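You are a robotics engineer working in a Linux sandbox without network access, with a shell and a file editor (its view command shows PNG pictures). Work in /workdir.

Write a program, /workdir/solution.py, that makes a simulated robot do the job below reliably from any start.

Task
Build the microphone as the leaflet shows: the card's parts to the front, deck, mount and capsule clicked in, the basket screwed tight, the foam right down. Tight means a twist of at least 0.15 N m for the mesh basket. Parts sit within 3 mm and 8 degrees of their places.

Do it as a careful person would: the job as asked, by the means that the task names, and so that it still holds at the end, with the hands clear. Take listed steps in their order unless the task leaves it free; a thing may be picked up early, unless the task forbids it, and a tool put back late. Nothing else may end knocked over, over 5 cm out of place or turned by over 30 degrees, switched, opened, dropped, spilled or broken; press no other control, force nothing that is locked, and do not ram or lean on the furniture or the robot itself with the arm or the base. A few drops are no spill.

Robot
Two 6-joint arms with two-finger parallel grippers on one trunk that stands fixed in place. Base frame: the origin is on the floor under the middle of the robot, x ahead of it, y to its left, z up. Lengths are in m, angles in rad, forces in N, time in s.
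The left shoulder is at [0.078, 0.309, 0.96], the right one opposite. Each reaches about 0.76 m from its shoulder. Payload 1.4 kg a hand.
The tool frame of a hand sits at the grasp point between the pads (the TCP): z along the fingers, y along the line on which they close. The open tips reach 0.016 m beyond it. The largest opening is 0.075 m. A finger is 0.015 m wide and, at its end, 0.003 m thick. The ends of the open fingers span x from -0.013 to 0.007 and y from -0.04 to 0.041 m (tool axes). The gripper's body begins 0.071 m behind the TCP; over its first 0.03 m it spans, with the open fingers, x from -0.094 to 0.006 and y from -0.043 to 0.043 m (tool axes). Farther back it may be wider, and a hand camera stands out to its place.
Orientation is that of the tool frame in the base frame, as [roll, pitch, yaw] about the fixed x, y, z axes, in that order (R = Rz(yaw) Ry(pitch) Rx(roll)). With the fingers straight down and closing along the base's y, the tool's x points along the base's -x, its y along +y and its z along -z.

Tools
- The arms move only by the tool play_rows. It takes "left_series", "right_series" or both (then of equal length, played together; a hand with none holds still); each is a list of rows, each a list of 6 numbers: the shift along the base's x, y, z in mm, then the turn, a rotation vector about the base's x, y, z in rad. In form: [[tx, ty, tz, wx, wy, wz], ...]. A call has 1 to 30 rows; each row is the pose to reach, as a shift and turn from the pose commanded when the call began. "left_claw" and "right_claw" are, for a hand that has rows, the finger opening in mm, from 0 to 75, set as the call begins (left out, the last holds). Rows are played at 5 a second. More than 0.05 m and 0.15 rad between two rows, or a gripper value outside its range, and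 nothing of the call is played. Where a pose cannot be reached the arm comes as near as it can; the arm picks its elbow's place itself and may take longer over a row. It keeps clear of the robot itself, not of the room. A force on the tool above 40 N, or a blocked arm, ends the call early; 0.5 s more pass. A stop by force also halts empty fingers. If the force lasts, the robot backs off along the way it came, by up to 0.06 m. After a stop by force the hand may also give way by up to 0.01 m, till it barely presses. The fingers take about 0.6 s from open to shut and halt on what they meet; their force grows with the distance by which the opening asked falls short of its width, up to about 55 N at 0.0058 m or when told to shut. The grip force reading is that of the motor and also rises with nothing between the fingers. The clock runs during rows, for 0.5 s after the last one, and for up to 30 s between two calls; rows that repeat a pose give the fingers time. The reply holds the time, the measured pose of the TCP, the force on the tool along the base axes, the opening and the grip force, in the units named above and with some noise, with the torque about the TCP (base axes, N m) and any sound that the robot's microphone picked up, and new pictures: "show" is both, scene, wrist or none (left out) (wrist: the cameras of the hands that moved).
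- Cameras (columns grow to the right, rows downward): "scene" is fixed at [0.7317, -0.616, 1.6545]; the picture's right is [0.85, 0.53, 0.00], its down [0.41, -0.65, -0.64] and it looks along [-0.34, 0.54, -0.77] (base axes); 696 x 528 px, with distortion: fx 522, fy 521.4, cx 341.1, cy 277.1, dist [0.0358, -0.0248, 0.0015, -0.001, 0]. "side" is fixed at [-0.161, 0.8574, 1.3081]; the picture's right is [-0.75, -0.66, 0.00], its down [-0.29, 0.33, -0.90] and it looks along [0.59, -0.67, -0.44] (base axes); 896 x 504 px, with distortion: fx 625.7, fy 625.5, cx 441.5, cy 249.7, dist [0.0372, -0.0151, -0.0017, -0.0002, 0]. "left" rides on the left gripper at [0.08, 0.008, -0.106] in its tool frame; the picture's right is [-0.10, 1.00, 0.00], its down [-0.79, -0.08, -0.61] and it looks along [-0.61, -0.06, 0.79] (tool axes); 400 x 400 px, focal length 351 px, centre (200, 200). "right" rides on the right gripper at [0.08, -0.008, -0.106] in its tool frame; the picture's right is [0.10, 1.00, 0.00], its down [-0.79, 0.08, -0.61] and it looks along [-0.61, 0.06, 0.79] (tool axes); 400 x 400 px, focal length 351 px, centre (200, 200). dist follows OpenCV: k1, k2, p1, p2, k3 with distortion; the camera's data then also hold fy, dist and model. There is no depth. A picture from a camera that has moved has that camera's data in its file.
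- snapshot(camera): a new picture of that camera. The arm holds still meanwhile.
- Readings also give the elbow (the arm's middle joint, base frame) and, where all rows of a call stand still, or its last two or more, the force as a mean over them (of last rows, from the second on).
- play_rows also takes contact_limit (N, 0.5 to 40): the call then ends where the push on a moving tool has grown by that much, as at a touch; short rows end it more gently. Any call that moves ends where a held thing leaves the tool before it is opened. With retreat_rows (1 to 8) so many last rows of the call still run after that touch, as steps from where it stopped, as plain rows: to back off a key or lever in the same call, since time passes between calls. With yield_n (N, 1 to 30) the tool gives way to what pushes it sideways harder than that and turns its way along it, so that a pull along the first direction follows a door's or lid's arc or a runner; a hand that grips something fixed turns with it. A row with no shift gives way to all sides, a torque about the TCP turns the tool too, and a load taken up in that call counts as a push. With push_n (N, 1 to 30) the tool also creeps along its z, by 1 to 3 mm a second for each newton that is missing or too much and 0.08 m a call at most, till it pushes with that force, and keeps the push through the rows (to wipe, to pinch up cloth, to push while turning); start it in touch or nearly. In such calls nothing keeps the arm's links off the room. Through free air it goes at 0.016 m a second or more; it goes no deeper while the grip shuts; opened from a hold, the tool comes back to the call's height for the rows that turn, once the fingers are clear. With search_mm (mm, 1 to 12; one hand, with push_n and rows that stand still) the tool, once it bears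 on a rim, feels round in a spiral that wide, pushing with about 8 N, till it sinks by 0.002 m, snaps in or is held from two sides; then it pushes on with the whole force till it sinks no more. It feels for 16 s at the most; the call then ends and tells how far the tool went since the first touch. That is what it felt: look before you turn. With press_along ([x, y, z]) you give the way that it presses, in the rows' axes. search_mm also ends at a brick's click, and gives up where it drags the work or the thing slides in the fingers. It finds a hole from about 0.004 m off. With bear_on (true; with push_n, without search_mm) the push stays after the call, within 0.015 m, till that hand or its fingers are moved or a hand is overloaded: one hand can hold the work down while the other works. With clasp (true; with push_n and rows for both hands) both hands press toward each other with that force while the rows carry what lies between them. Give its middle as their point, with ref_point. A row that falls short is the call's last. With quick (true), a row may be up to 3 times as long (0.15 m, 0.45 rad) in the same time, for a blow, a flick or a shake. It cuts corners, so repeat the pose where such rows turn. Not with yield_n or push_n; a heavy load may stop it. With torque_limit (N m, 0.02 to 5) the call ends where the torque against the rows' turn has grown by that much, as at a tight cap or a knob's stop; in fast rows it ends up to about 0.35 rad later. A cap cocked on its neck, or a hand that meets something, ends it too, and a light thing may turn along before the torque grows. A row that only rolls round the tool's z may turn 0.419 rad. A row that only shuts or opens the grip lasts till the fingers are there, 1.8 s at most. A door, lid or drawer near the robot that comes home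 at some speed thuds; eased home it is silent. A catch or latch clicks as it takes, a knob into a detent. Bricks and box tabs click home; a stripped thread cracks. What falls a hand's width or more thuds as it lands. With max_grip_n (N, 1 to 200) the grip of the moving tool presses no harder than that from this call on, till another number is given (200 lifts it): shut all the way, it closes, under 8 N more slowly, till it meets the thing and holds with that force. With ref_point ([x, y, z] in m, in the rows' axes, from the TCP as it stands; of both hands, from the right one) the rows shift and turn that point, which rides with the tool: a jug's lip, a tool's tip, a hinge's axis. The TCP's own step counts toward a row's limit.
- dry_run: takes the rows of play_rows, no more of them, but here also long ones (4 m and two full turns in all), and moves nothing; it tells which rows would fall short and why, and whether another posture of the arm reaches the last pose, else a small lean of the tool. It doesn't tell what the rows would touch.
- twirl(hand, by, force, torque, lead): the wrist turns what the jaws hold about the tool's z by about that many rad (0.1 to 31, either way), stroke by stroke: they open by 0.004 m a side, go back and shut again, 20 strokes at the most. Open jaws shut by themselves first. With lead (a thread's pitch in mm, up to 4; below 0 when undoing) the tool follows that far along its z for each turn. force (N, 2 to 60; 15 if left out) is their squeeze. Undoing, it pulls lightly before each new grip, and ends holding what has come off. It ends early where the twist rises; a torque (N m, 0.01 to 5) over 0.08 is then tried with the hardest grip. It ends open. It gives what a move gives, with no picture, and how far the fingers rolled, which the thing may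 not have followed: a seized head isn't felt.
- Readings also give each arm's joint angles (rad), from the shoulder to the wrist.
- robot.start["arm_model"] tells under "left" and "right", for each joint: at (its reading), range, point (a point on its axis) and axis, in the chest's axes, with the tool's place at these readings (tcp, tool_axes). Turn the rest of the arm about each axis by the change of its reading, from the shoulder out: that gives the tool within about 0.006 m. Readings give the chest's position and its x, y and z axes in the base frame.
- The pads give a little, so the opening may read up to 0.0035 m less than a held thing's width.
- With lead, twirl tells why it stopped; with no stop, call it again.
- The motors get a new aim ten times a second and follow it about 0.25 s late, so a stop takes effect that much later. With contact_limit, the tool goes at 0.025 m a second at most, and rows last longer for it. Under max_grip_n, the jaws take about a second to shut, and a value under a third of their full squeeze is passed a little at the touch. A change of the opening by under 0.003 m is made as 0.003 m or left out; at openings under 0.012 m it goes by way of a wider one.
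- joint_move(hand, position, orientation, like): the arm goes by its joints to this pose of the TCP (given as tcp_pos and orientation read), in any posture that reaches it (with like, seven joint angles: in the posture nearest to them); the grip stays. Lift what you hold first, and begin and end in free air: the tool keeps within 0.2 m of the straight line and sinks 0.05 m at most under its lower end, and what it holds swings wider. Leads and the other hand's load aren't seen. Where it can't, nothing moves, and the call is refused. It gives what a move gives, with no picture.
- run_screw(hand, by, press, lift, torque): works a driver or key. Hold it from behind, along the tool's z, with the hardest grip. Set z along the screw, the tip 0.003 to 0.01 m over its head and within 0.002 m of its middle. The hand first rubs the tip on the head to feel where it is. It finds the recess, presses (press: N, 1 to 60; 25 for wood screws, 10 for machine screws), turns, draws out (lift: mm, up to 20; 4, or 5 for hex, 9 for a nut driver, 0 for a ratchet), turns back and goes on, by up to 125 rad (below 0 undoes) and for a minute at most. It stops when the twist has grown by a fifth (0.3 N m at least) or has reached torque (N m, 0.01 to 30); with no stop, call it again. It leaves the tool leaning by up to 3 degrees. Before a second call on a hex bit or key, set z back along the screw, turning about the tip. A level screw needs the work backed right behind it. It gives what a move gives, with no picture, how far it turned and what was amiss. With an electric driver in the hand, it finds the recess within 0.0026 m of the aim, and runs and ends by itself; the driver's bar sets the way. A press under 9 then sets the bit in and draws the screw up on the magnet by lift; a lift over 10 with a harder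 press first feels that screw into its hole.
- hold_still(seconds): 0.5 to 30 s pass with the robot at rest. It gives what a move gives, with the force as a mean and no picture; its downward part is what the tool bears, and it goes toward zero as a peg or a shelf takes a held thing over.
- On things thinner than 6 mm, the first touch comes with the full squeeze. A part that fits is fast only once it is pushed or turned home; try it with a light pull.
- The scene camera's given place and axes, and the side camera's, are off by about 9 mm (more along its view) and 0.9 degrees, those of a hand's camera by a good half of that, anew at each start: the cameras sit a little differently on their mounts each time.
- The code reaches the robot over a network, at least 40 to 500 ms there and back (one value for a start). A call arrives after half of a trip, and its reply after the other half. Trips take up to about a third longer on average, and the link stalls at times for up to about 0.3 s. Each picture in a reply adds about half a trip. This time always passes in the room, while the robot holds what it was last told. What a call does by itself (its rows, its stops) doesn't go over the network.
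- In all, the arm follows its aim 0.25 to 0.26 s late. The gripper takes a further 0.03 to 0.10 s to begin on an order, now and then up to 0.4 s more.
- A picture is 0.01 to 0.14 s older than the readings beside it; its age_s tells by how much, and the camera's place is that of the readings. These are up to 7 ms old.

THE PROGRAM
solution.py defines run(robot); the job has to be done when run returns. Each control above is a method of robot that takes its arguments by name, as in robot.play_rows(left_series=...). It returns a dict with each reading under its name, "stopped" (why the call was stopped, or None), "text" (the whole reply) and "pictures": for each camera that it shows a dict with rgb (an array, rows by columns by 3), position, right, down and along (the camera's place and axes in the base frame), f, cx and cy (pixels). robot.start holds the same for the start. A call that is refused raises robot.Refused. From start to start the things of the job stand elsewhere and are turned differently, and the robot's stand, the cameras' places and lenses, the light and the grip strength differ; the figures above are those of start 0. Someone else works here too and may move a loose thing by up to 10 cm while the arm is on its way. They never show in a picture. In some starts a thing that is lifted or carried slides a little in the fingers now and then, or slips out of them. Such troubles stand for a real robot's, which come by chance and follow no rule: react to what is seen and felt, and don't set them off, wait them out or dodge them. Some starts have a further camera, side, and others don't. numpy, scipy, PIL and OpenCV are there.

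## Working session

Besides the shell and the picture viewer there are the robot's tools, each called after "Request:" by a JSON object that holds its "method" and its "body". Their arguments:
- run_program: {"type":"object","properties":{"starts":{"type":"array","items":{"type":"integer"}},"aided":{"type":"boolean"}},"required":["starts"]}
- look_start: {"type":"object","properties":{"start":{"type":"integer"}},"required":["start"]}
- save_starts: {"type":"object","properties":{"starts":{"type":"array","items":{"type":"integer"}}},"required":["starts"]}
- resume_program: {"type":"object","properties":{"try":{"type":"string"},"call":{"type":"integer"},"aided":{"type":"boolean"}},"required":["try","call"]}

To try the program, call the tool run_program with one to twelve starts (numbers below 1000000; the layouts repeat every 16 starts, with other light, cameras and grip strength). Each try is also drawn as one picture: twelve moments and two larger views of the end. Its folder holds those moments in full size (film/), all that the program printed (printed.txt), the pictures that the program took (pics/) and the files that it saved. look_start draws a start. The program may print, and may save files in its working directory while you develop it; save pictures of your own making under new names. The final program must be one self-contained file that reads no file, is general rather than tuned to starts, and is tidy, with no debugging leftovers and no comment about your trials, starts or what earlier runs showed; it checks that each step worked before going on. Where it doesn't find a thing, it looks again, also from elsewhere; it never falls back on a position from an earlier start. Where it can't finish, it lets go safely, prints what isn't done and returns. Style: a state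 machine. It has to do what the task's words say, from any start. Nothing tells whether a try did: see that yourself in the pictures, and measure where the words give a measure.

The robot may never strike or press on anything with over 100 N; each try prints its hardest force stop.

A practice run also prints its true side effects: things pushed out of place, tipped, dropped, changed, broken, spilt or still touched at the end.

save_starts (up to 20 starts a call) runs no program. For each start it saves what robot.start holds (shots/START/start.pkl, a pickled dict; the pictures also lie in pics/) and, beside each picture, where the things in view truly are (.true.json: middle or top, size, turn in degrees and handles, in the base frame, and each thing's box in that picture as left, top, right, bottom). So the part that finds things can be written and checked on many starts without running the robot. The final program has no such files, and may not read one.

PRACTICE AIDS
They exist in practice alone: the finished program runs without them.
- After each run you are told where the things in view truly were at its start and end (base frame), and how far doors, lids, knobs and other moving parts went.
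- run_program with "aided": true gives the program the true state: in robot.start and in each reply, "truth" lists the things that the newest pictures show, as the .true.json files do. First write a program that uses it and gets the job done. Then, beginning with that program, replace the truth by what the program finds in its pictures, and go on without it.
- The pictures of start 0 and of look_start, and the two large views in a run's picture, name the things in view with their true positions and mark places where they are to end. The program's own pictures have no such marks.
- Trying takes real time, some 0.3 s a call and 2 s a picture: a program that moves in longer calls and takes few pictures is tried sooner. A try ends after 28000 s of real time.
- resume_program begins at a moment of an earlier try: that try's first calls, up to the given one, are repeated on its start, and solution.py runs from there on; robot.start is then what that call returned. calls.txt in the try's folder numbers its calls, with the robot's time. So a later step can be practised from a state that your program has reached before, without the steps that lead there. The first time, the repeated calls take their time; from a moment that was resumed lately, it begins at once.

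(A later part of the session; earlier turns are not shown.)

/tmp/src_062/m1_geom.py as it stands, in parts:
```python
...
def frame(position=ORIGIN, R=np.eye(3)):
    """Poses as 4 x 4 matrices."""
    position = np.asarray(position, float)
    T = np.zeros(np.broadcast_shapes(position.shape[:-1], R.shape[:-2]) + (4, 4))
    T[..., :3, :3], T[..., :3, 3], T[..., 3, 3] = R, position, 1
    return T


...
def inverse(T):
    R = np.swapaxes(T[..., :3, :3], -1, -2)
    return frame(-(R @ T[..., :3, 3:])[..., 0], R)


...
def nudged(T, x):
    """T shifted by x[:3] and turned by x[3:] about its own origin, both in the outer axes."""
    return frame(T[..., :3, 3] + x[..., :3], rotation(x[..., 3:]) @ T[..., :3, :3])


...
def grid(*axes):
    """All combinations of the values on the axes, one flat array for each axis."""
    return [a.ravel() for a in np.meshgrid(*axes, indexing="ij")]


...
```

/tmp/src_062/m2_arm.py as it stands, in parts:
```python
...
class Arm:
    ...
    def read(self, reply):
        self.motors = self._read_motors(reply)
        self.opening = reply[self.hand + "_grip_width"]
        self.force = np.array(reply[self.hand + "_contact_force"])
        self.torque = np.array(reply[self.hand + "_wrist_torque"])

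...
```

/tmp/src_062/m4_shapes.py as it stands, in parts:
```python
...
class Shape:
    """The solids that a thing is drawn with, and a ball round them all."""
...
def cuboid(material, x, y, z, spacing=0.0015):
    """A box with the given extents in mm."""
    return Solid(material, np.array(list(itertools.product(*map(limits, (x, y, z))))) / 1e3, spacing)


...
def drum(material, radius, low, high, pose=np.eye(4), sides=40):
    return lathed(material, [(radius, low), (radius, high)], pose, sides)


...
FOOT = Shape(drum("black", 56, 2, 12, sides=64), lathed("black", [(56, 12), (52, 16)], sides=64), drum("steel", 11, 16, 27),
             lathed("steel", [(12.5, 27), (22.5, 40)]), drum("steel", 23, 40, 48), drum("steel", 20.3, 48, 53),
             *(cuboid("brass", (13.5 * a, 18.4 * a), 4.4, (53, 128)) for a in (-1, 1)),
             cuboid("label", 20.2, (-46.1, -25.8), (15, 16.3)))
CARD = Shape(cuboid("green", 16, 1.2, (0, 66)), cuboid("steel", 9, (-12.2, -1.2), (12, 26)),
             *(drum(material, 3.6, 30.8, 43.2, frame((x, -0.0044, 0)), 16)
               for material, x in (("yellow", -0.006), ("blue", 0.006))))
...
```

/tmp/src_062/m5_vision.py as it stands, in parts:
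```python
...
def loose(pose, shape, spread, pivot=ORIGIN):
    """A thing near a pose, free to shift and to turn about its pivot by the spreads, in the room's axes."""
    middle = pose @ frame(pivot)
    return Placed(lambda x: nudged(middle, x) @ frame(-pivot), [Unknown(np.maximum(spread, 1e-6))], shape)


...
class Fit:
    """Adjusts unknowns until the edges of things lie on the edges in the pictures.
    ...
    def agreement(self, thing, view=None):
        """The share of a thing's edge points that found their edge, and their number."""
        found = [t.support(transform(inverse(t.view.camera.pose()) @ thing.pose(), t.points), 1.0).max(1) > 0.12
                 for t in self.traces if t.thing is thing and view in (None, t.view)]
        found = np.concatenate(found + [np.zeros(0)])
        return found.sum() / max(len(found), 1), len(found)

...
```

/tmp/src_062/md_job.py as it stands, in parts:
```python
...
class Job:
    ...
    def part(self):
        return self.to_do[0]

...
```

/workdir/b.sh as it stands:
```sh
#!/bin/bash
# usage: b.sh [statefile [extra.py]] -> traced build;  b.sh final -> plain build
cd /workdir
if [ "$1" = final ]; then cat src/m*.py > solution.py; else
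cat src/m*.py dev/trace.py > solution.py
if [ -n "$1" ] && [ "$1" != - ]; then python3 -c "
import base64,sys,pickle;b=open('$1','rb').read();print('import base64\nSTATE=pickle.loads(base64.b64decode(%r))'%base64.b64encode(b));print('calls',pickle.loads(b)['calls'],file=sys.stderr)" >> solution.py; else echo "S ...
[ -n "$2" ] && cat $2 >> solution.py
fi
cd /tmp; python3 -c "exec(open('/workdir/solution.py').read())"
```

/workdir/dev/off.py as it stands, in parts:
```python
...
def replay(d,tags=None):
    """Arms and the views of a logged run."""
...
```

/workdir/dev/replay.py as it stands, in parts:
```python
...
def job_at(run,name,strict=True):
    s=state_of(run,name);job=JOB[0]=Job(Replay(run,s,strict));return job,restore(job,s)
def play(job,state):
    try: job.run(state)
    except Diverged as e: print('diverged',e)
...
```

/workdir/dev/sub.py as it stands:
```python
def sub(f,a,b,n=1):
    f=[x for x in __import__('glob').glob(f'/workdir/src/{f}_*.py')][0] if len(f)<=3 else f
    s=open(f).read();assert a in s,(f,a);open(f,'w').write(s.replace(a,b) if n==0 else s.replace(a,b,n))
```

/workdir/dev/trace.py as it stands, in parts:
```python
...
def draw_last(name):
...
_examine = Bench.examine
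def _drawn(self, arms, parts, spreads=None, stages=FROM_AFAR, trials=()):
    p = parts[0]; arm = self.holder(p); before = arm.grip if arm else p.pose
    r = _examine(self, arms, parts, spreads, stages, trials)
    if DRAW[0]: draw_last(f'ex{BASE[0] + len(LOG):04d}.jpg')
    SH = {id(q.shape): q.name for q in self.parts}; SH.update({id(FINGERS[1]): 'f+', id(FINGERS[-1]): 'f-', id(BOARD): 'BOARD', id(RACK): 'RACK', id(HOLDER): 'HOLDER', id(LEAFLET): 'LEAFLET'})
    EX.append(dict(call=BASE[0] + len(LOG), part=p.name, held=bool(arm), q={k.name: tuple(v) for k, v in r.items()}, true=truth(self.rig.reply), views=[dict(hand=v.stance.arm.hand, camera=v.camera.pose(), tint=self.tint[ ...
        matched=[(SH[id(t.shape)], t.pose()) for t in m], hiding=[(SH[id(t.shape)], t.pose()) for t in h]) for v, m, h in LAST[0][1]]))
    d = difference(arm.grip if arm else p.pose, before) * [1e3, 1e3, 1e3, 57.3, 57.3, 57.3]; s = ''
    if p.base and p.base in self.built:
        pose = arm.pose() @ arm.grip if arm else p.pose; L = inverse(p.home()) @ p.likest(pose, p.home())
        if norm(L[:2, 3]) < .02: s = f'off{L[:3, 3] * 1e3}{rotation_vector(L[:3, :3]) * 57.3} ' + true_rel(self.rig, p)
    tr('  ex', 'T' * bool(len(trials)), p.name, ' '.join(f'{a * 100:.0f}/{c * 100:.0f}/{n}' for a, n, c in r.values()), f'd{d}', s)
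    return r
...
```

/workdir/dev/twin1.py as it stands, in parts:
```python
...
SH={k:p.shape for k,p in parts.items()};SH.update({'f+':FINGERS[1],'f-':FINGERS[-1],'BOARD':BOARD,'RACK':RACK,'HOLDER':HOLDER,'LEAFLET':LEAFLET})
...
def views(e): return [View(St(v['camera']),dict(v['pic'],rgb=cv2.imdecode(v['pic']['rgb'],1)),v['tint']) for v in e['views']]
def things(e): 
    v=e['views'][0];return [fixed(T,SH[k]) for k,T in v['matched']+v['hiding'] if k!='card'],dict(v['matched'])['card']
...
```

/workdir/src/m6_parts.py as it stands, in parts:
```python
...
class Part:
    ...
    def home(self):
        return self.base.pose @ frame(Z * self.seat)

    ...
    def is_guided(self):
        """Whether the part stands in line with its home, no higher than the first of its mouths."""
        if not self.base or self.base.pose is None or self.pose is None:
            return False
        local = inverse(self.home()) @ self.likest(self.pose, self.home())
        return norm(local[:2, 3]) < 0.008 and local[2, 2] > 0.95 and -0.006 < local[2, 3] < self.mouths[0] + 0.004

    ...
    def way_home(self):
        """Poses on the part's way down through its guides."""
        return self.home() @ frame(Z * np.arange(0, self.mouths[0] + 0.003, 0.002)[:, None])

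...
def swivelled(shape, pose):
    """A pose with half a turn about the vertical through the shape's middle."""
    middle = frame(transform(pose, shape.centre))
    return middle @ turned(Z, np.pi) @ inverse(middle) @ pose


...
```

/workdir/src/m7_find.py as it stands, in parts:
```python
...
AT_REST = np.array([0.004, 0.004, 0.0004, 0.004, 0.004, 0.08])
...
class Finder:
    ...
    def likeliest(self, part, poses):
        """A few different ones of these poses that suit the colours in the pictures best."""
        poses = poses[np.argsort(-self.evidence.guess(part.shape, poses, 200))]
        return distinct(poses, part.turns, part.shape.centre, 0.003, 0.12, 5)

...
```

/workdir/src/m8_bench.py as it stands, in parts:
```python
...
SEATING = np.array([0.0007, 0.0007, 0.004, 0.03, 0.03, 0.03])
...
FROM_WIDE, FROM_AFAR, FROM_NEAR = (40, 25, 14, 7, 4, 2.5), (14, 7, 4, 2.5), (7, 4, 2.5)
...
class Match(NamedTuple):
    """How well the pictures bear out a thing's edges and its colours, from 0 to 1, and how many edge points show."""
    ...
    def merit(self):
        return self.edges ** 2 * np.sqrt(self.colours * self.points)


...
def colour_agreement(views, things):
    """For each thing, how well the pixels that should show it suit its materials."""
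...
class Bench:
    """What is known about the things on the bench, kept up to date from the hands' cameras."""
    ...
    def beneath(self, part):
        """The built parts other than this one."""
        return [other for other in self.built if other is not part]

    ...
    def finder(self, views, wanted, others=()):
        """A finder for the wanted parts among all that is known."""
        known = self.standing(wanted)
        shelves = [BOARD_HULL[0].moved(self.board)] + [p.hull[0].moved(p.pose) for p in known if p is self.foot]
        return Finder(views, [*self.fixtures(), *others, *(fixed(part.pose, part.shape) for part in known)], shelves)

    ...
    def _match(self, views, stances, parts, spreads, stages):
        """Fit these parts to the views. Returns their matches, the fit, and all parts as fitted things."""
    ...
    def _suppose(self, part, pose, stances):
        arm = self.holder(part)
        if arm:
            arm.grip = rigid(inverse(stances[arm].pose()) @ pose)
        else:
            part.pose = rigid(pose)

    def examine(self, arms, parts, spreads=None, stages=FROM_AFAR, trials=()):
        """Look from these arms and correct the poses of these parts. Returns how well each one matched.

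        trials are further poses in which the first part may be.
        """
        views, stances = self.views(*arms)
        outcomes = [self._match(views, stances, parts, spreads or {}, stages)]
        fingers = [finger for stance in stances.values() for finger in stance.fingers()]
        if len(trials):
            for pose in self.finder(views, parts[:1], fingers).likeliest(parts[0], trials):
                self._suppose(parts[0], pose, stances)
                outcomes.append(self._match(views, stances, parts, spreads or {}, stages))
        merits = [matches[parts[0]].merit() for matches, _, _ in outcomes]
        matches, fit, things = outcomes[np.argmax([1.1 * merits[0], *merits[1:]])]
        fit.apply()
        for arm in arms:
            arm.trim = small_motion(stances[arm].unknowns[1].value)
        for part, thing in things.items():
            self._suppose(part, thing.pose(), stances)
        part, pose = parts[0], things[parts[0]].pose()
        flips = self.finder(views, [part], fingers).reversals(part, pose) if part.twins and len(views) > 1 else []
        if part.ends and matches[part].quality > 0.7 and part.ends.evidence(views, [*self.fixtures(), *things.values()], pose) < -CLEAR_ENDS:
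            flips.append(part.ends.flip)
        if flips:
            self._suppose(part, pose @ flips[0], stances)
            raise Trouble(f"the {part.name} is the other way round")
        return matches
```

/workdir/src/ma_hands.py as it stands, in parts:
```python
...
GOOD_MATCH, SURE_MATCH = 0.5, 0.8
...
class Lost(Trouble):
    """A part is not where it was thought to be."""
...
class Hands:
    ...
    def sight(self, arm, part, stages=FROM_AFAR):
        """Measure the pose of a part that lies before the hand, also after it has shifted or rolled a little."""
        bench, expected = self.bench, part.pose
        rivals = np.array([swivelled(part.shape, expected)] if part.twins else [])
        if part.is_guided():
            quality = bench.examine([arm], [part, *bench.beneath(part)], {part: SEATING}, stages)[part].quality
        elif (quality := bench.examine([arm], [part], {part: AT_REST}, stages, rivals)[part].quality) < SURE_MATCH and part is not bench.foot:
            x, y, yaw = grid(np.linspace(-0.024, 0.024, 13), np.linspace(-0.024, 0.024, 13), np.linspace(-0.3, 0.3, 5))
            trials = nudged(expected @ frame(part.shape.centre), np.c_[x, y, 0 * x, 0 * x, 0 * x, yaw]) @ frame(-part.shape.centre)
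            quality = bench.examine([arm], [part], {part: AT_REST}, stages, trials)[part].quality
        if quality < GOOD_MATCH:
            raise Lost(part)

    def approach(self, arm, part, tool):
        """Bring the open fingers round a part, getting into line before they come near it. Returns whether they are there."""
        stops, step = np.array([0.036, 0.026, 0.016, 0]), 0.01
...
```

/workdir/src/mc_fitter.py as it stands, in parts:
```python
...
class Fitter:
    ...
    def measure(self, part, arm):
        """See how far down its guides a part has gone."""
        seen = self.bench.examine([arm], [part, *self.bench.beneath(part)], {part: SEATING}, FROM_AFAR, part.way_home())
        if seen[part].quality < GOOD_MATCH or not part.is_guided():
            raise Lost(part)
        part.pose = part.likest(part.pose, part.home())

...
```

View /tmp/a.png

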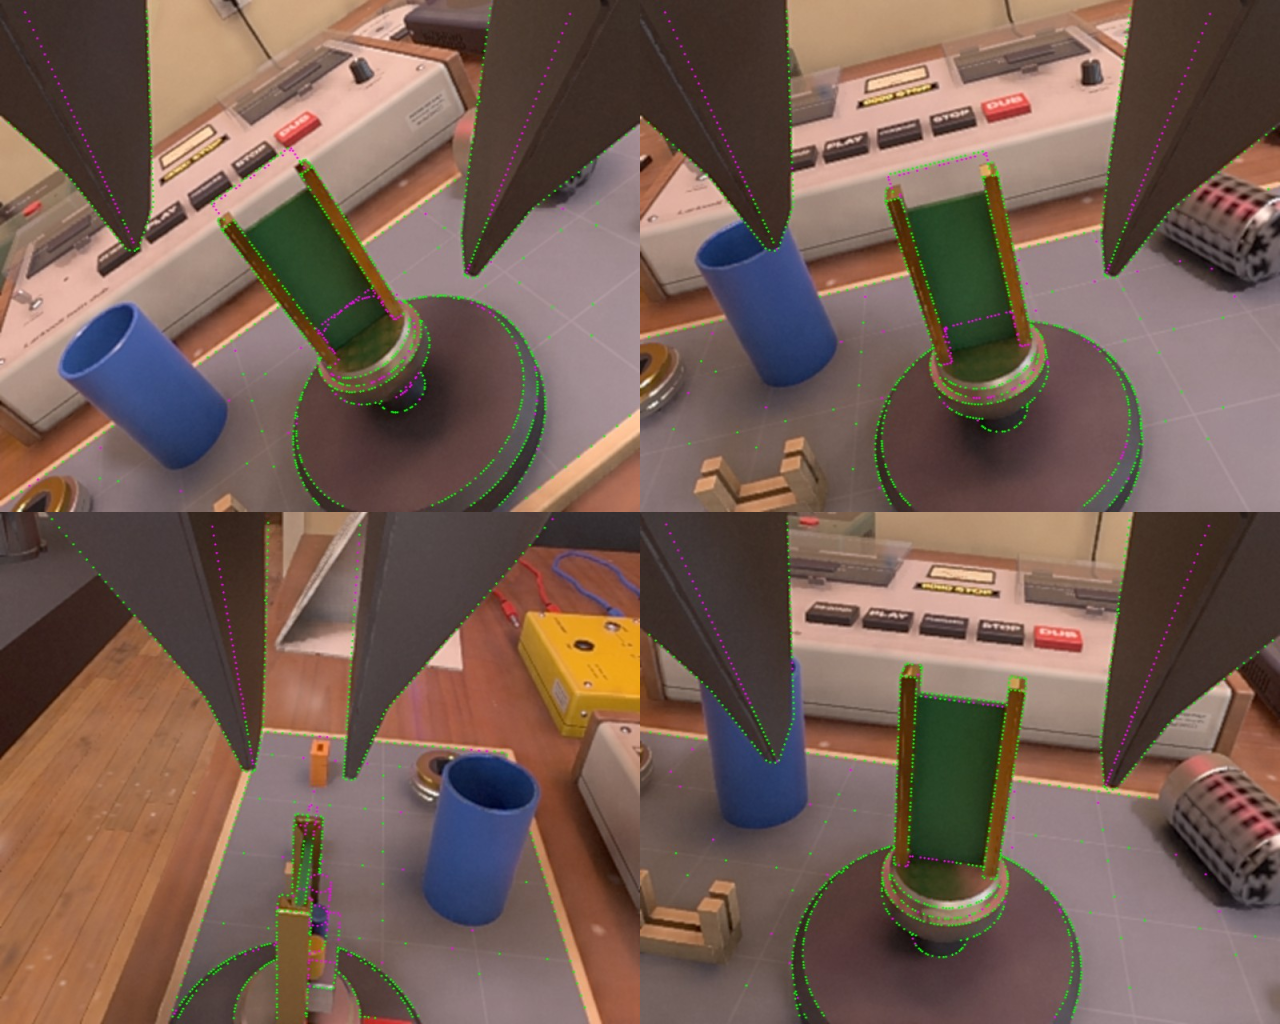

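```bash
cd /workdir && cat > /tmp/e.py <<'E'
exec(open('dev/sub.py').read())
sub('m8','''    def examine(self, arms, parts, spreads=None, stages=FROM_AFAR, trials=()):
        """Look from these arms and correct the poses of these parts. Returns how well each one matched.

        trials are further poses in which the first part may be.
''','''    def examine(self, arms, parts, spreads=None, stages=FROM_AFAR, trials=(), rivals=()):
        """Look from these arms and correct the poses of these parts. Returns how well each one matched.

        The first part is also tried in the rival poses, and in those of the many trials that suit the colours best.
''')
sub('m8','''        if len(trials):
            for pose in self.finder(views, parts[:1], fingers).likeliest(parts[0], trials):
                self._suppose(parts[0], pose, stances)
                outcomes.append(self._match(views, stances, parts, spreads or {}, stages))
''','''        likeliest = self.finder(views, parts[:1], fingers).likeliest(parts[0], trials) if len(trials) else ()
        for pose in (*rivals, *likeliest):
            self._suppose(parts[0], pose, stances)
            outcomes.append(self._match(views, stances, parts, spreads or {}, stages))
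''')
sub('ma','''        bench, expected = self.bench, part.pose
        rivals = np.array([swivelled(part.shape, expected)] if part.twins else [])
        if part.is_guided():
            quality = bench.examine([arm], [part, *bench.beneath(part)], {part: SEATING}, stages)[part].quality
        elif (quality := bench.examine([arm], [part], {part: AT_REST}, stages, rivals)[part].quality) < SURE_MATCH and part is not bench.foot:
            x, y, yaw = grid(np.linspace(-0.024, 0.024, 13), np.linspace(-0.024, 0.024, 13), np.linspace(-0.3, 0.3, 5))
            trials = nudged(expected @ frame(part.shape.centre), np.c_[x, y, 0 * x, 0 * x, 0 * x, yaw]) @ frame(-part.shape.centre)
            quality = bench.examine([arm], [part], {part: AT_REST}, stages, trials)[part].quality
        if quality < GOOD_MATCH:
            raise Lost(part)
''','''        bench, expected = self.bench, part.pose
        if part.is_guided():
            seen = bench.examine([arm], [part, *bench.beneath(part)], {part: SEATING}, stages, rivals=[part.home()])
        else:
            rivals = [swivelled(part.shape, expected)] * bool(part.twins)
            seen = bench.examine([arm], [part], {part: AT_REST}, stages, rivals=rivals)
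            if seen[part].quality < SURE_MATCH and part is not bench.foot:
                x, y, yaw = grid(np.linspace(-0.024, 0.024, 13), np.linspace(-0.024, 0.024, 13), np.linspace(-0.3, 0.3, 5))
                trials = nudged(expected @ frame(part.shape.centre), np.c_[x, y, 0 * x, 0 * x, 0 * x, yaw]) @ frame(-part.shape.centre)
                seen = bench.examine([arm], [part], {part: AT_REST}, stages, trials)
        if seen[part].quality < GOOD_MATCH:
            raise Lost(part)
''')
sub('mc','''        seen = self.bench.examine([arm], [part, *self.bench.beneath(part)], {part: SEATING}, FROM_AFAR, part.way_home())
''','''        parts = [part, *self.bench.beneath(part)]
        seen = self.bench.examine([arm], parts, {part: SEATING}, FROM_AFAR, part.way_home(), [part.home()])
''')
E
python3 /tmp/e.py; sed -i 's/def _drawn(self, arms, parts, spreads=None, stages=FROM_AFAR, trials=()):/def _drawn(self, arms, parts, spreads=None, stages=FROM_AFAR, trials=(), rivals=()):/; s/r = _examine(self, arms, parts, spreads, stages, trials)/r = _examine(self, arms, parts, spreads, stages, trials, rivals)/' dev/trace.py
grep -n "_examine" dev/trace.py; grep -h -A2 -E "PUSH_HOME" runs/0[456]*/trace.txt | grep " ex " | cut -c1-170 | tail -30
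```

```text
49:_examine = Bench.examine
52:    r = _examine(self, arms, parts, spreads, stages, trials, rivals)
313   ex  capsule 97/90/117 0/0/0 0/0/0 86/59/14 89/80/230 82/92/38 d[ 1.3  1.5 -0.6 -1.1 -0.1  0.7] off[ 0.3 -0.9  0.2][-0.   0.4  0.7] TRUE xy[0. 0.] z155 yaw-1 tilt0
272   ex  capsule 99/91/125 0/0/0 0/0/0 0/0/0 86/76/130 92/94/39 d[ 0.6  0.  -0.7 -0.3 -0.2  0.7] off[-0.1  0.8 -0.1][-0.2  0.2 -0.2] TRUE xy[0. 0.] z155 yaw-180 tilt0
258   ex  deck 90/88/310 93/90/73 0/0/0 100/92/58 d[-0.2 -0.5  0.1 -0.  -0.2  0.5] off[-0.6  0.5  1.5][-0.8 -0.6 -0.5] TRUE xy[ 0. -1.] z123 yaw179 tilt0
345   ex  mount 75/83/67 0/0/0 0/0/0 98/88/66 91/88/255 d[-0.   0.5  0.2  0.1  0.1  0.1] off[-0.1  0.5  1.5][ 0.5  0.2 -0.1] TRUE xy[ 0. -1.] z133 yaw-2 tilt0
390   ex  capsule 91/75/103 96/89/26 0/0/0 91/82/57 83/69/220 59/93/29 d[ 0.7  1.1 -1.3  0.1 -0.9 -0.3] off[-0.7 -1.7 -1. ][-0.2  1.  -0.2] TRUE xy[0. 0.] z155 yaw0 tilt0
435   ex  capsule 90/75/115 94/89/35 0/0/0 96/87/56 85/69/248 50/94/28 d[ 0.4  0.8 -1.4  0.2 -1.1  0.7] off[-0.7 -0.9 -0.6][-0.2  1.8 -0.4] TRUE xy[0. 0.] z155 yaw1 tilt0
230   ex  deck 92/91/319 97/93/71 0/0/0 78/94/98 d[-0.5  0.2  0.6  0.4  0.6  0.8] off[0.1 0.3 2.6][ 0.3 -0.2 -0.3] TRUE xy[0. 0.] z123 yaw-179 tilt0
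345   ex  capsule 100/80/114 0/0/0 0/0/0 100/58/16 90/82/212 75/94/40 d[ 0.7  0.3 -0.6 -0.1  0.   0.3] off[0.8 0.7 0.3][ 0.3 -1.5 -0.8] TRUE xy[-1.  0.] z155 yaw178 tilt0
384   ex  mount 84/92/64 86/92/58 0/0/0 98/90/80 82/84/261 d[-0.2 -0.3 -0.5 -1.2  0.   0. ] off[ 0.  -0.5  0.9][-0.7 -1.2 -0.4] TRUE xy[-1.  0.] z133 yaw178 tilt0
478   ex  capsule 99/90/114 87/88/15 0/0/0 96/77/50 78/68/253 50/84/30 d[ 0.9 -0.5 -0.8 -0.3 -0.6  0.2] off[0.1 0.6 0.5][ 1.2 -0.7  0.3] TRUE xy[-1.  0.] z155 yaw178 tilt
245   ex  deck 87/81/314 92/82/62 0/0/0 76/90/79 d[-0.8 -2.1 -0.  -0.  -0.4 -0.1] off[-0.4  0.9  1.9][-0.7 -0.1 -0.5] TRUE xy[0. 1.] z123 yaw179 tilt0
341   ex  mount 91/86/69 0/0/0 0/0/0 96/87/45 83/74/273 d[ 0.3  0.4  0.2 -0.3 -0.3  0.4] off[0.2 0.7 1.3][1.  0.2 0.9] TRUE xy[0. 1.] z133 yaw0 tilt0
553   ex  capsule 97/89/122 0/0/0 0/0/0 0/0/0 89/63/141 86/86/37 d[ 0.5 -0.  -0.8  0.2  0.5  0.1] off[ 0.3 -1.5  0.1][-0.8  0.1  0.9] TRUE xy[0. 0.] z155 yaw-180 tilt0
313   ex  mount 94/96/63 96/91/54 0/0/0 97/87/70 88/74/240 d[-0.2 -0.2  0.8  0.2 -0.9 -0.3] off[0.  0.6 1.8][-0.1  0.3  0.9] TRUE xy[0. 0.] z133 yaw1 tilt0
230   ex  deck 91/89/308 92/87/106 0/0/0 99/96/99 d[-0.1 -0.9  0.4  0.1 -0.4  0.5] off[-0.9  1.   2.3][-1.  -0.2  0.1] TRUE xy[0. 0.] z123 yaw-180 tilt0
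296   ex  mount 96/92/67 0/0/0 0/0/0 100/94/69 93/83/248 d[-0.  -0.2  0.8  0.4 -0.7  0.8] off[-0.1  1.1  1.9][ 0.7  0.  -0.8] TRUE xy[1. 0.] z133 yaw0 tilt0
720   ex T foam 84/94/169 0/0/0 0/0/0 100/94/61 90/74/63 0/0/0 0/0/0 89/63/37 d[  0.8  -0.1 -26.9  -3.2  -0.9  -0.3] off[ 0.8 -0.1  0.2][ 0.3 -0.2 -0. ] TRUE xy[1. 1.] z1
223   ex  mount 100/87/68 0/0/0 0/0/0 98/83/64 89/83/256 d[-0.5  0.  -0.1  0.4  0.5 -0.8] off[-0.1 -0.   1.3][ 0.1  0.2 -0.2] TRUE xy[0. 0.] z133 yaw177 tilt0
302   ex  capsule 97/89/109 0/0/0 0/0/0 0/0/0 87/80/164 92/95/37 d[ 1.   0.2 -0.7 -0.9  0.6  0.2] off[0.2 0.8 0.3][-0. -1. -0.] TRUE xy[0. 0.] z155 yaw179 tilt0
364   ex  deck 84/93/322 0/0/0 0/0/0 79/92/77 d[-0.1 -0.8  0.4 -0.2 -0.2 -0.1] off[-0.4 -0.2  2.1][-0.7 -0.4 -0.6] TRUE xy[0. 0.] z123 yaw-178 tilt0
432   ex  mount 97/95/72 0/0/0 0/0/0 98/87/58 86/84/273 d[ 0.5 -0.5  0.  -0.3  0.6  0.8] off[0.  0.6 1.5][ 1.  0. -0.] TRUE xy[0. 0.] z133 yaw0 tilt0
552   ex  capsule 98/89/119 0/0/0 0/0/0 0/0/0 84/93/31 85/93/41 d[ 0.5  0.2 -0.4 -0.3 -0.3  2.1] off[-0.2 -1.7  0.3][-0.7  1.6  2.8] TRUE xy[0. 0.] z155 yaw5 tilt0
511   ex  capsule 100/81/109 0/0/0 0/0/0 100/47/14 93/77/226 92/91/39 d[ 1.  -0.  -0.7 -0.2 -0.9 -1.7] off[ 0.1 -1.2 -0.1][-0.4  0.7 -2.4] TRUE xy[0. 1.] z155 yaw-4 tilt0
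439   ex  capsule 94/73/111 97/89/37 0/0/0 97/84/36 86/72/240 66/86/32 d[ 0.4  0.7 -1.3  0.1 -0.   0.2] off[-0.5 -1.1 -0.6][-0.   0.8 -0.8] TRUE xy[0. 0.] z155 yaw0 tilt0
293   ex  mount 97/88/68 0/0/0 0/0/0 93/80/58 88/82/247 d[-0.6 -0.3 -0.5 -0.4  0.2 -0.3] off[-0.2 -0.1  0.8][ 0.2 -0.2 -0.7] TRUE xy[-1.  0.] z133 yaw179 tilt0
375   ex  capsule 99/89/115 0/0/0 0/0/0 0/25/0 95/78/176 79/94/39 d[ 0.9  0.2 -0.8 -0.7 -0.2 -0.5] off[-0.2  1.5 -0.3][ 1.4 -0.3 -1.2] TRUE xy[0. 0.] z155 yaw178 tilt0
728   ex T foam 83/86/176 0/0/0 0/0/0 99/86/75 87/73/67 0/0/0 0/0/0 85/62/39 d[  1.2   1.6 -31.1   5.6  -2.2   0. ] off[0.5 0.9 0.2][0.3 0.4 0. ] TRUE xy[ 1. -1.] z154 ya
241   ex  deck 88/91/304 97/94/75 0/0/0 87/91/69 d[-0.9 -0.6  0.5  0.2  0.8  0.1] off[0.2 0.7 2.8][ 0.1 -0.9  0.9] TRUE xy[0. 0.] z123 yaw-180 tilt0
156   ex  card 30/56/115 89/95/254 d[ 0.4  0.3 -1.6  0.5  0.4  0.3] off[-0.2 -0.2 14.7][ 0.3 -0.   0.1] TRUE xy[6. 0.] z54 yaw0 tilt0
174   ex  card 44/53/117 90/96/245 d[-0.5  0.5  0.4  0.5  1.7  0.3] off[-0.   0.5 14.8][ 1.9 -0.4  0.8] TRUE xy[6. 0.] z54 yaw0 tilt0
```

```bash
cd /workdir && cat > /tmp/e.py <<'E'
exec(open('dev/sub.py').read())
sub('ma',''', {part: SEATING}, stages, rivals=[part.home()])''',''', {part: SEATING}, stages)''')
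E
python3 /tmp/e.py; sleep 100; pgrep -f findall; grep "|" /tmp/fa1.txt; wc -l /tmp/fa1.txt; cat > dev/t52.py <<'E'
exec(open('/workdir/dev/replay.py').read())
play(*job_at('064_start110','0147',False));print(open('/tmp/rp/trace.txt').read())
E
OMP_NUM_THREADS=1 python3 dev/t52.py | cut -c1-170; ./b.sh; cp -r src /tmp/src_065
```

```text
19210
18 /tmp/fa1.txt
diverged 151
147 CHECK card t364
```

```bash
cd /workdir && cat > dev/t52.py <<'E'
exec(open('/workdir/dev/replay.py').read())
for st,call in (('0147',152),('0169_check',171)):
    job,_=job_at('064_start110',st,False);R=job.robot;r=R.d['log'][call-1-R.d['base']]['reply'];job.rig.reply=r
    for a in job.rig.arms.values(): a.read(r)
    job.rig.photograph=lambda *a:r['pictures']
    job.fitter.measure(job.part,job.rig.arms[list(r['pictures'])[0]])
print(open('/tmp/rp/trace.txt').read())
E
OMP_NUM_THREADS=1 python3 dev/t52.py | cut -c1-170; while pgrep -f findall >/dev/null; do sleep 5; done; grep "|" /tmp/fa1.txt; wc -l /tmp/fa1.txt
```

```text
147   ex T card 38/77/40 91/89/594 d[  0.2   0.8 -55.3  -0.   -0.7  -0. ] off[-0.2  0.2  0.7][-0.4  0.  -0.1] TRUE xy[6. 0.] z54 yaw0 tilt0
169   ex T card 41/61/59 89/85/539 d[-0.6 -0.6 13.6 -0.1 -0.3  0.7] off[-0.3  0.  14.4][ 0.  -0.   0.5] TRUE xy[6. 0.] z54 yaw0 tilt0

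23 /tmp/fa1.txt
```

```bash
cd /workdir && cat > dev/t53.py <<'E'
exec(open('/workdir/dev/replay.py').read())
_m=Bench._match;N=[0]
def m(self,views,stances,parts,spreads,stages):
    r,fit,th=_m(self,views,stances,parts,spreads,stages);p=parts[0]
    print(N[0],np.round(r[p],2),'merit %.2f'%r[p].merit(),(inverse(p.home())@th[p].pose())[:3,3]*1e3)
    LAST[0]=fit,fit.sights;draw_last(f'/tmp/rp/m{N[0]}.jpg');N[0]+=1
    return r,fit,th
Bench._match=m
for st,call in (('0147',152),('0169_check',171)):
    job,_=job_at('064_start110',st,False);R=job.robot;r=R.d['log'][call-1-R.d['base']]['reply'];job.rig.reply=r
    for a in job.rig.arms.values(): a.read(r)
    job.rig.photograph=lambda *a:r['pictures']
    job.fitter.measure(job.part,job.rig.arms[list(r['pictures'])[0]])
a,b=(cv2.imread(f'/tmp/rp/m{k}.jpg') for k in (1,8))
cv2.imwrite('/tmp/a.png',cv2.resize(np.hstack([a[170:500,250:560],b[170:500,250:560]]),None,fx=2,fy=2,interpolation=cv2.INTER_CUBIC))
E
OMP_NUM_THREADS=1 python3 dev/t53.py | cut -c1-170
```

```text
0 [ 0.1 94.   0.3] merit 0.03 [-0.3  0.2 58.5]
1 [ 0.4 40.   0.8] merit 0.78 [-0.  -0.3  0.6]
2 [ 0.4 40.   0.8] merit 0.78 [-0.  -0.3  0.6]
3 [ 0.4 40.   0.8] merit 0.78 [ 0.  -0.3  0.7]
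4 [ 0.3 55.   0.6] merit 0.69 [-0.2 -0.  16.3]
5 [ 0.4 41.   0.8] merit 0.75 [-0.  -0.2  0.8]
6 [ 0.3 62.   0.5] merit 0.38 [-0.3 -0.  22.4]
7 [ 0.4 43.   0.7] merit 0.78 [-0.1 -0.7 -0.1]
8 [ 0.4 43.   0.7] merit 0.78 [-0.3 -0.1  0.5]
9 [ 0.4 44.   0.7] merit 0.76 [-0.3 -0.1  0.5]
10 [ 0.4 44.   0.7] merit 0.76 [-0.2 -0.1  0.6]
11 [ 0.4 60.   0.6] merit 0.97 [-0.5  0.  14.3]
12 [ 0.4 59.   0.6] merit 1.00 [-0.5 -0.  14.4]
13 [ 0.4 76.   0.5] merit 0.77 [-0.5  0.  25.9]
```

View /tmp/a.png

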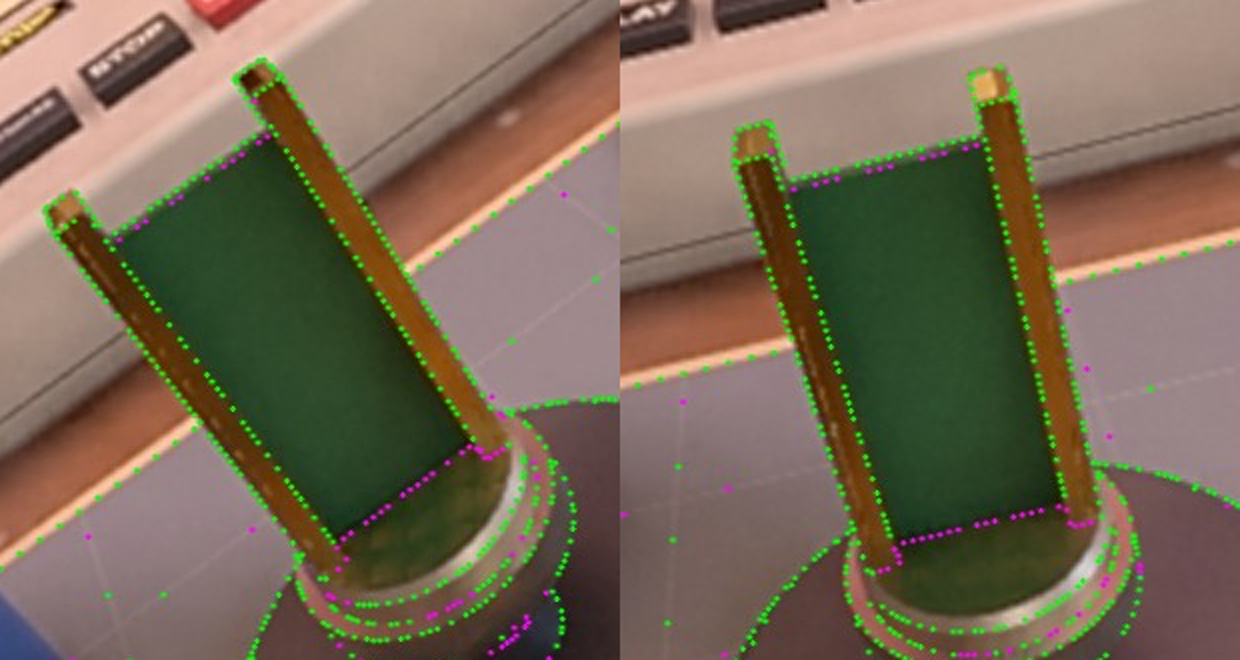

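```bash
cd /workdir && grep -n "^FOOT" -A9 src/m4_shapes.py; cat > dev/twin3.py <<'E'
exec(open('/workdir/dev/twin1.py').read())
OLD=FOOT;NEW=Shape(*FOOT.solids,drum("any",float(sys.argv[1]),53,54.05))
rows=[]
for e in data:
    M=dict(e['views'][0]['matched'])
    if e['held'] or 'foot' not in M or e['q']['card'][1]>100: continue
    V=views(e);r=[]
    for shape in (OLD,NEW):
        SH['foot']=shape;th,pose=things(e)
        for rise in (0,.008,.015):
            t=loose(M['foot']@frame(Z*(.054+rise)),CARD,SEATING,pivot=CARD.centre);fit=Fit([(V[0],[t],th)],t.unknowns,FROM_AFAR)
            m=Match(*fit.agreement(t),colour_agreement(V,[t,*th])[0]);z=(inverse(M['foot'])@t.pose())[2,3]*1e3-54
            r.append((m.merit(),m.edges,z))
    rows.append((r[0][1],e['run'],e['call'],r))
rows.sort()
for _,run,call,r in rows[:14]+rows[-2:]: print(run[1:],call,*('%.1f e%.2f z%.1f%s'%(*x,' |'*(k==2)) for k,x in enumerate(r)),sep='   ')
print(np.percentile([[r[3][0][1],r[3][3][1]] for r in rows],[0,10,50],axis=0))
E
rm /tmp/cardex.pkl; OMP_NUM_THREADS=1 python3 dev/twin3.py 19
```

```text
131:FOOT = Shape(drum("black", 56, 2, 12, sides=64), lathed("black", [(56, 12), (52, 16)], sides=64), drum("steel", 11, 16, 27),
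132-             lathed("steel", [(12.5, 27), (22.5, 40)]), drum("steel", 23, 40, 48), drum("steel", 20.3, 48, 53),
133-             *(cuboid("brass", (13.5 * a, 18.4 * a), 4.4, (53, 128)) for a in (-1, 1)),
134-             cuboid("label", 20.2, (-46.1, -25.8), (15, 16.3)))
135-CARD = Shape(cuboid("green", 16, 1.2, (0, 66)), cuboid("steel", 9, (-12.2, -1.2), (12, 26)),
136-             *(drum(material, 3.6, 30.8, 43.2, frame((x, -0.0044, 0)), 16)
137-               for material, x in (("yellow", -0.006), ("blue", 0.006))))
138-TUBE = Shape(drum("blue", 22.9, 0, 79.7), drum("any", 20.8, -0.05, 1), drum("any", 20.8, 78.7, 79.75))
139-DECK = Shape(drum("black", 19.4, 0, 6), drum("steel", 22.8, 6, 15.2), drum("brass", 19.6, 15.2, 21.6),
140-             drum("black", 11.4, 20.6, 21.63), cuboid("hole", 8.4, 5.9, (20.6, 21.66)))
63_start110   184   0.0 e0.00 z-0.9   0.5 e0.38 z8.2   0.6 e0.41 z16.6 |   0.0 e0.00 z-0.8   0.5 e0.39 z8.2   0.6 e0.41 z16.6
64_start110   171   0.7 e0.36 z0.5   0.8 e0.36 z0.7   1.0 e0.40 z14.4 |   2.8 e0.70 z0.6   2.7 e0.69 z1.0   0.9 e0.39 z14.6
64_start110   152   1.0 e0.41 z0.5   0.9 e0.40 z0.6   0.7 e0.34 z16.1 |   2.9 e0.72 z0.5   3.2 e0.74 z0.7   0.7 e0.35 z16.1
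48_start77   109   1.6 e0.54 z0.4   1.7 e0.55 z0.5   1.0 e0.43 z15.9 |   3.6 e0.82 z0.6   3.1 e0.77 z0.8   1.1 e0.44 z16.0
50_start78   119   1.7 e0.55 z0.6   1.7 e0.55 z0.7   0.9 e0.38 z17.3 |   2.7 e0.70 z0.7   2.6 e0.68 z0.8   0.9 e0.38 z17.3
64_start110   231   1.8 e0.55 z0.6   0.9 e0.39 z11.0   0.9 e0.39 z11.2 |   3.6 e0.78 z0.7   1.0 e0.41 z11.0   0.8 e0.37 z11.3
44_start39   158   1.6 e0.55 z0.2   0.6 e0.33 z5.3   0.4 e0.26 z8.8 |   4.8 e0.95 z0.3   1.1 e0.45 z2.4   0.5 e0.30 z8.9
44_start5   142   1.5 e0.56 z0.1   0.0 e0.00 z8.5   0.8 e0.38 z19.4 |   4.8 e1.00 z0.1   1.0 e0.46 z2.3   0.8 e0.38 z19.4
43_start8   144   1.7 e0.58 z0.3   1.7 e0.58 z0.3   1.1 e0.45 z8.5 |   4.9 e0.97 z0.3   4.7 e0.97 z0.4   1.7 e0.56 z8.6
53_start98   274   1.6 e0.59 z0.1   0.3 e0.27 z7.5   0.4 e0.29 z13.3 |   4.6 e1.00 z0.2   0.6 e0.38 z4.7   0.4 e0.29 z13.3
44_start45   107   1.7 e0.60 z0.1   0.4 e0.28 z6.6   1.5 e0.55 z9.3 |   3.2 e0.82 z0.1   1.5 e0.56 z6.6   2.4 e0.69 z9.4
43_start0   121   2.0 e0.60 z0.3   0.0 e0.00 z2.5   0.2 e0.18 z11.5 |   5.8 e0.98 z0.4   5.7 e1.00 z0.4   0.2 e0.18 z11.5
50_start72   148   2.3 e0.60 z0.4   1.9 e0.58 z5.5   1.4 e0.49 z16.1 |   4.6 e0.87 z0.5   4.5 e0.88 z1.0   1.4 e0.49 z16.1
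44_start46   154   1.8 e0.61 z0.2   1.3 e0.51 z6.7   1.8 e0.58 z8.7 |   5.0 e1.00 z0.2   1.7 e0.59 z6.8   1.9 e0.59 z8.8
52_start92   107   5.0 e1.00 z0.2   5.0 e1.00 z0.2   1.1 e0.46 z14.4 |   5.0 e1.00 z0.2   5.0 e1.00 z0.2   1.1 e0.46 z14.4
53_start108   111   5.3 e1.00 z0.3   5.3 e1.00 z0.3   0.0 e0.07 z12.8 |   5.3 e1.00 z0.3   5.3 e1.00 z0.3   0.0 e0.07 z12.8
[[0.         0.        ]
 [0.5505102  0.7470964 ]
 [0.72380952 0.98837209]]
```

```bash
cd /workdir && cat > /tmp/e.py <<'E'
exec(open('dev/sub.py').read())
sub('m4','''             *(cuboid("brass", (13.5 * a, 18.4 * a), 4.4, (53, 128)) for a in (-1, 1)),
''','''             drum("any", 20.25, 52.9, 53.05), *(cuboid("brass", (13.5 * a, 18.4 * a), 4.4, (53, 128)) for a in (-1, 1)),
''')
E
python3 /tmp/e.py; OMP_NUM_THREADS=1 python3 dev/t53.py | cut -c1-170; sed -i 's/^print(open.*$//' dev/t52.py; echo "print(open('/tmp/rp/trace.txt').read())" >> dev/t52.py;  OMP_NUM_THREADS=1 python3 dev/t52.py | cut -c1-170; ./b.sh; rm -rf /tmp/src_065; cp -r src /tmp/src_065
```

```text
0 [ 0.1 91.   0.3] merit 0.04 [-0.3  0.1 58.5]
1 [ 0.7 41.   0.8] merit 3.01 [-0.  -0.4  0.7]
2 [ 0.7 41.   0.8] merit 3.01 [-0.  -0.4  0.7]
3 [ 0.4 53.   0.6] merit 0.72 [-0.2  0.2 16.2]
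4 [ 0.7 40.   0.8] merit 2.92 [-0.  -0.3  0.8]
5 [ 0.6 44.   0.7] merit 1.66 [-0.3  1.4  7.2]
6 [ 0.3 62.   0.5] merit 0.43 [-0.2 -0.  22.3]
7 [ 0.7 43.   0.7] merit 2.94 [ 0.  -1.3  0.2]
8 [ 0.7 43.   0.7] merit 2.94 [-0.2 -0.4  0.6]
9 [ 0.7 43.   0.7] merit 2.75 [-0.1 -0.5  0.7]
10 [ 0.7 44.   0.7] merit 2.84 [-0.1 -0.7  0.9]
11 [ 0.2 56.   0.7] merit 0.16 [0.2 1.2 9.3]
12 [ 0.4 60.   0.6] merit 1.05 [-0.4 -0.2 14.5]
13 [ 0.4 75.   0.5] merit 0.78 [-0.5  0.1 25.9]
147   ex T card 73/77/41 93/94/605 d[  0.3   0.7 -55.3  -0.   -0.8   0. ] off[-0.2  0.1  0.7][-0.5  0.  -0.2] TRUE xy[6. 0.] z54 yaw0 tilt0
169   ex T card 72/74/43 94/94/555 d[ 0.6 -0.2 -0.6 -0.  -0.9 -1.4] off[ 0.2 -1.2  0.2][-0.5 -0.1 -0.8] TRUE xy[6. 0.] z54 yaw0 tilt0
```

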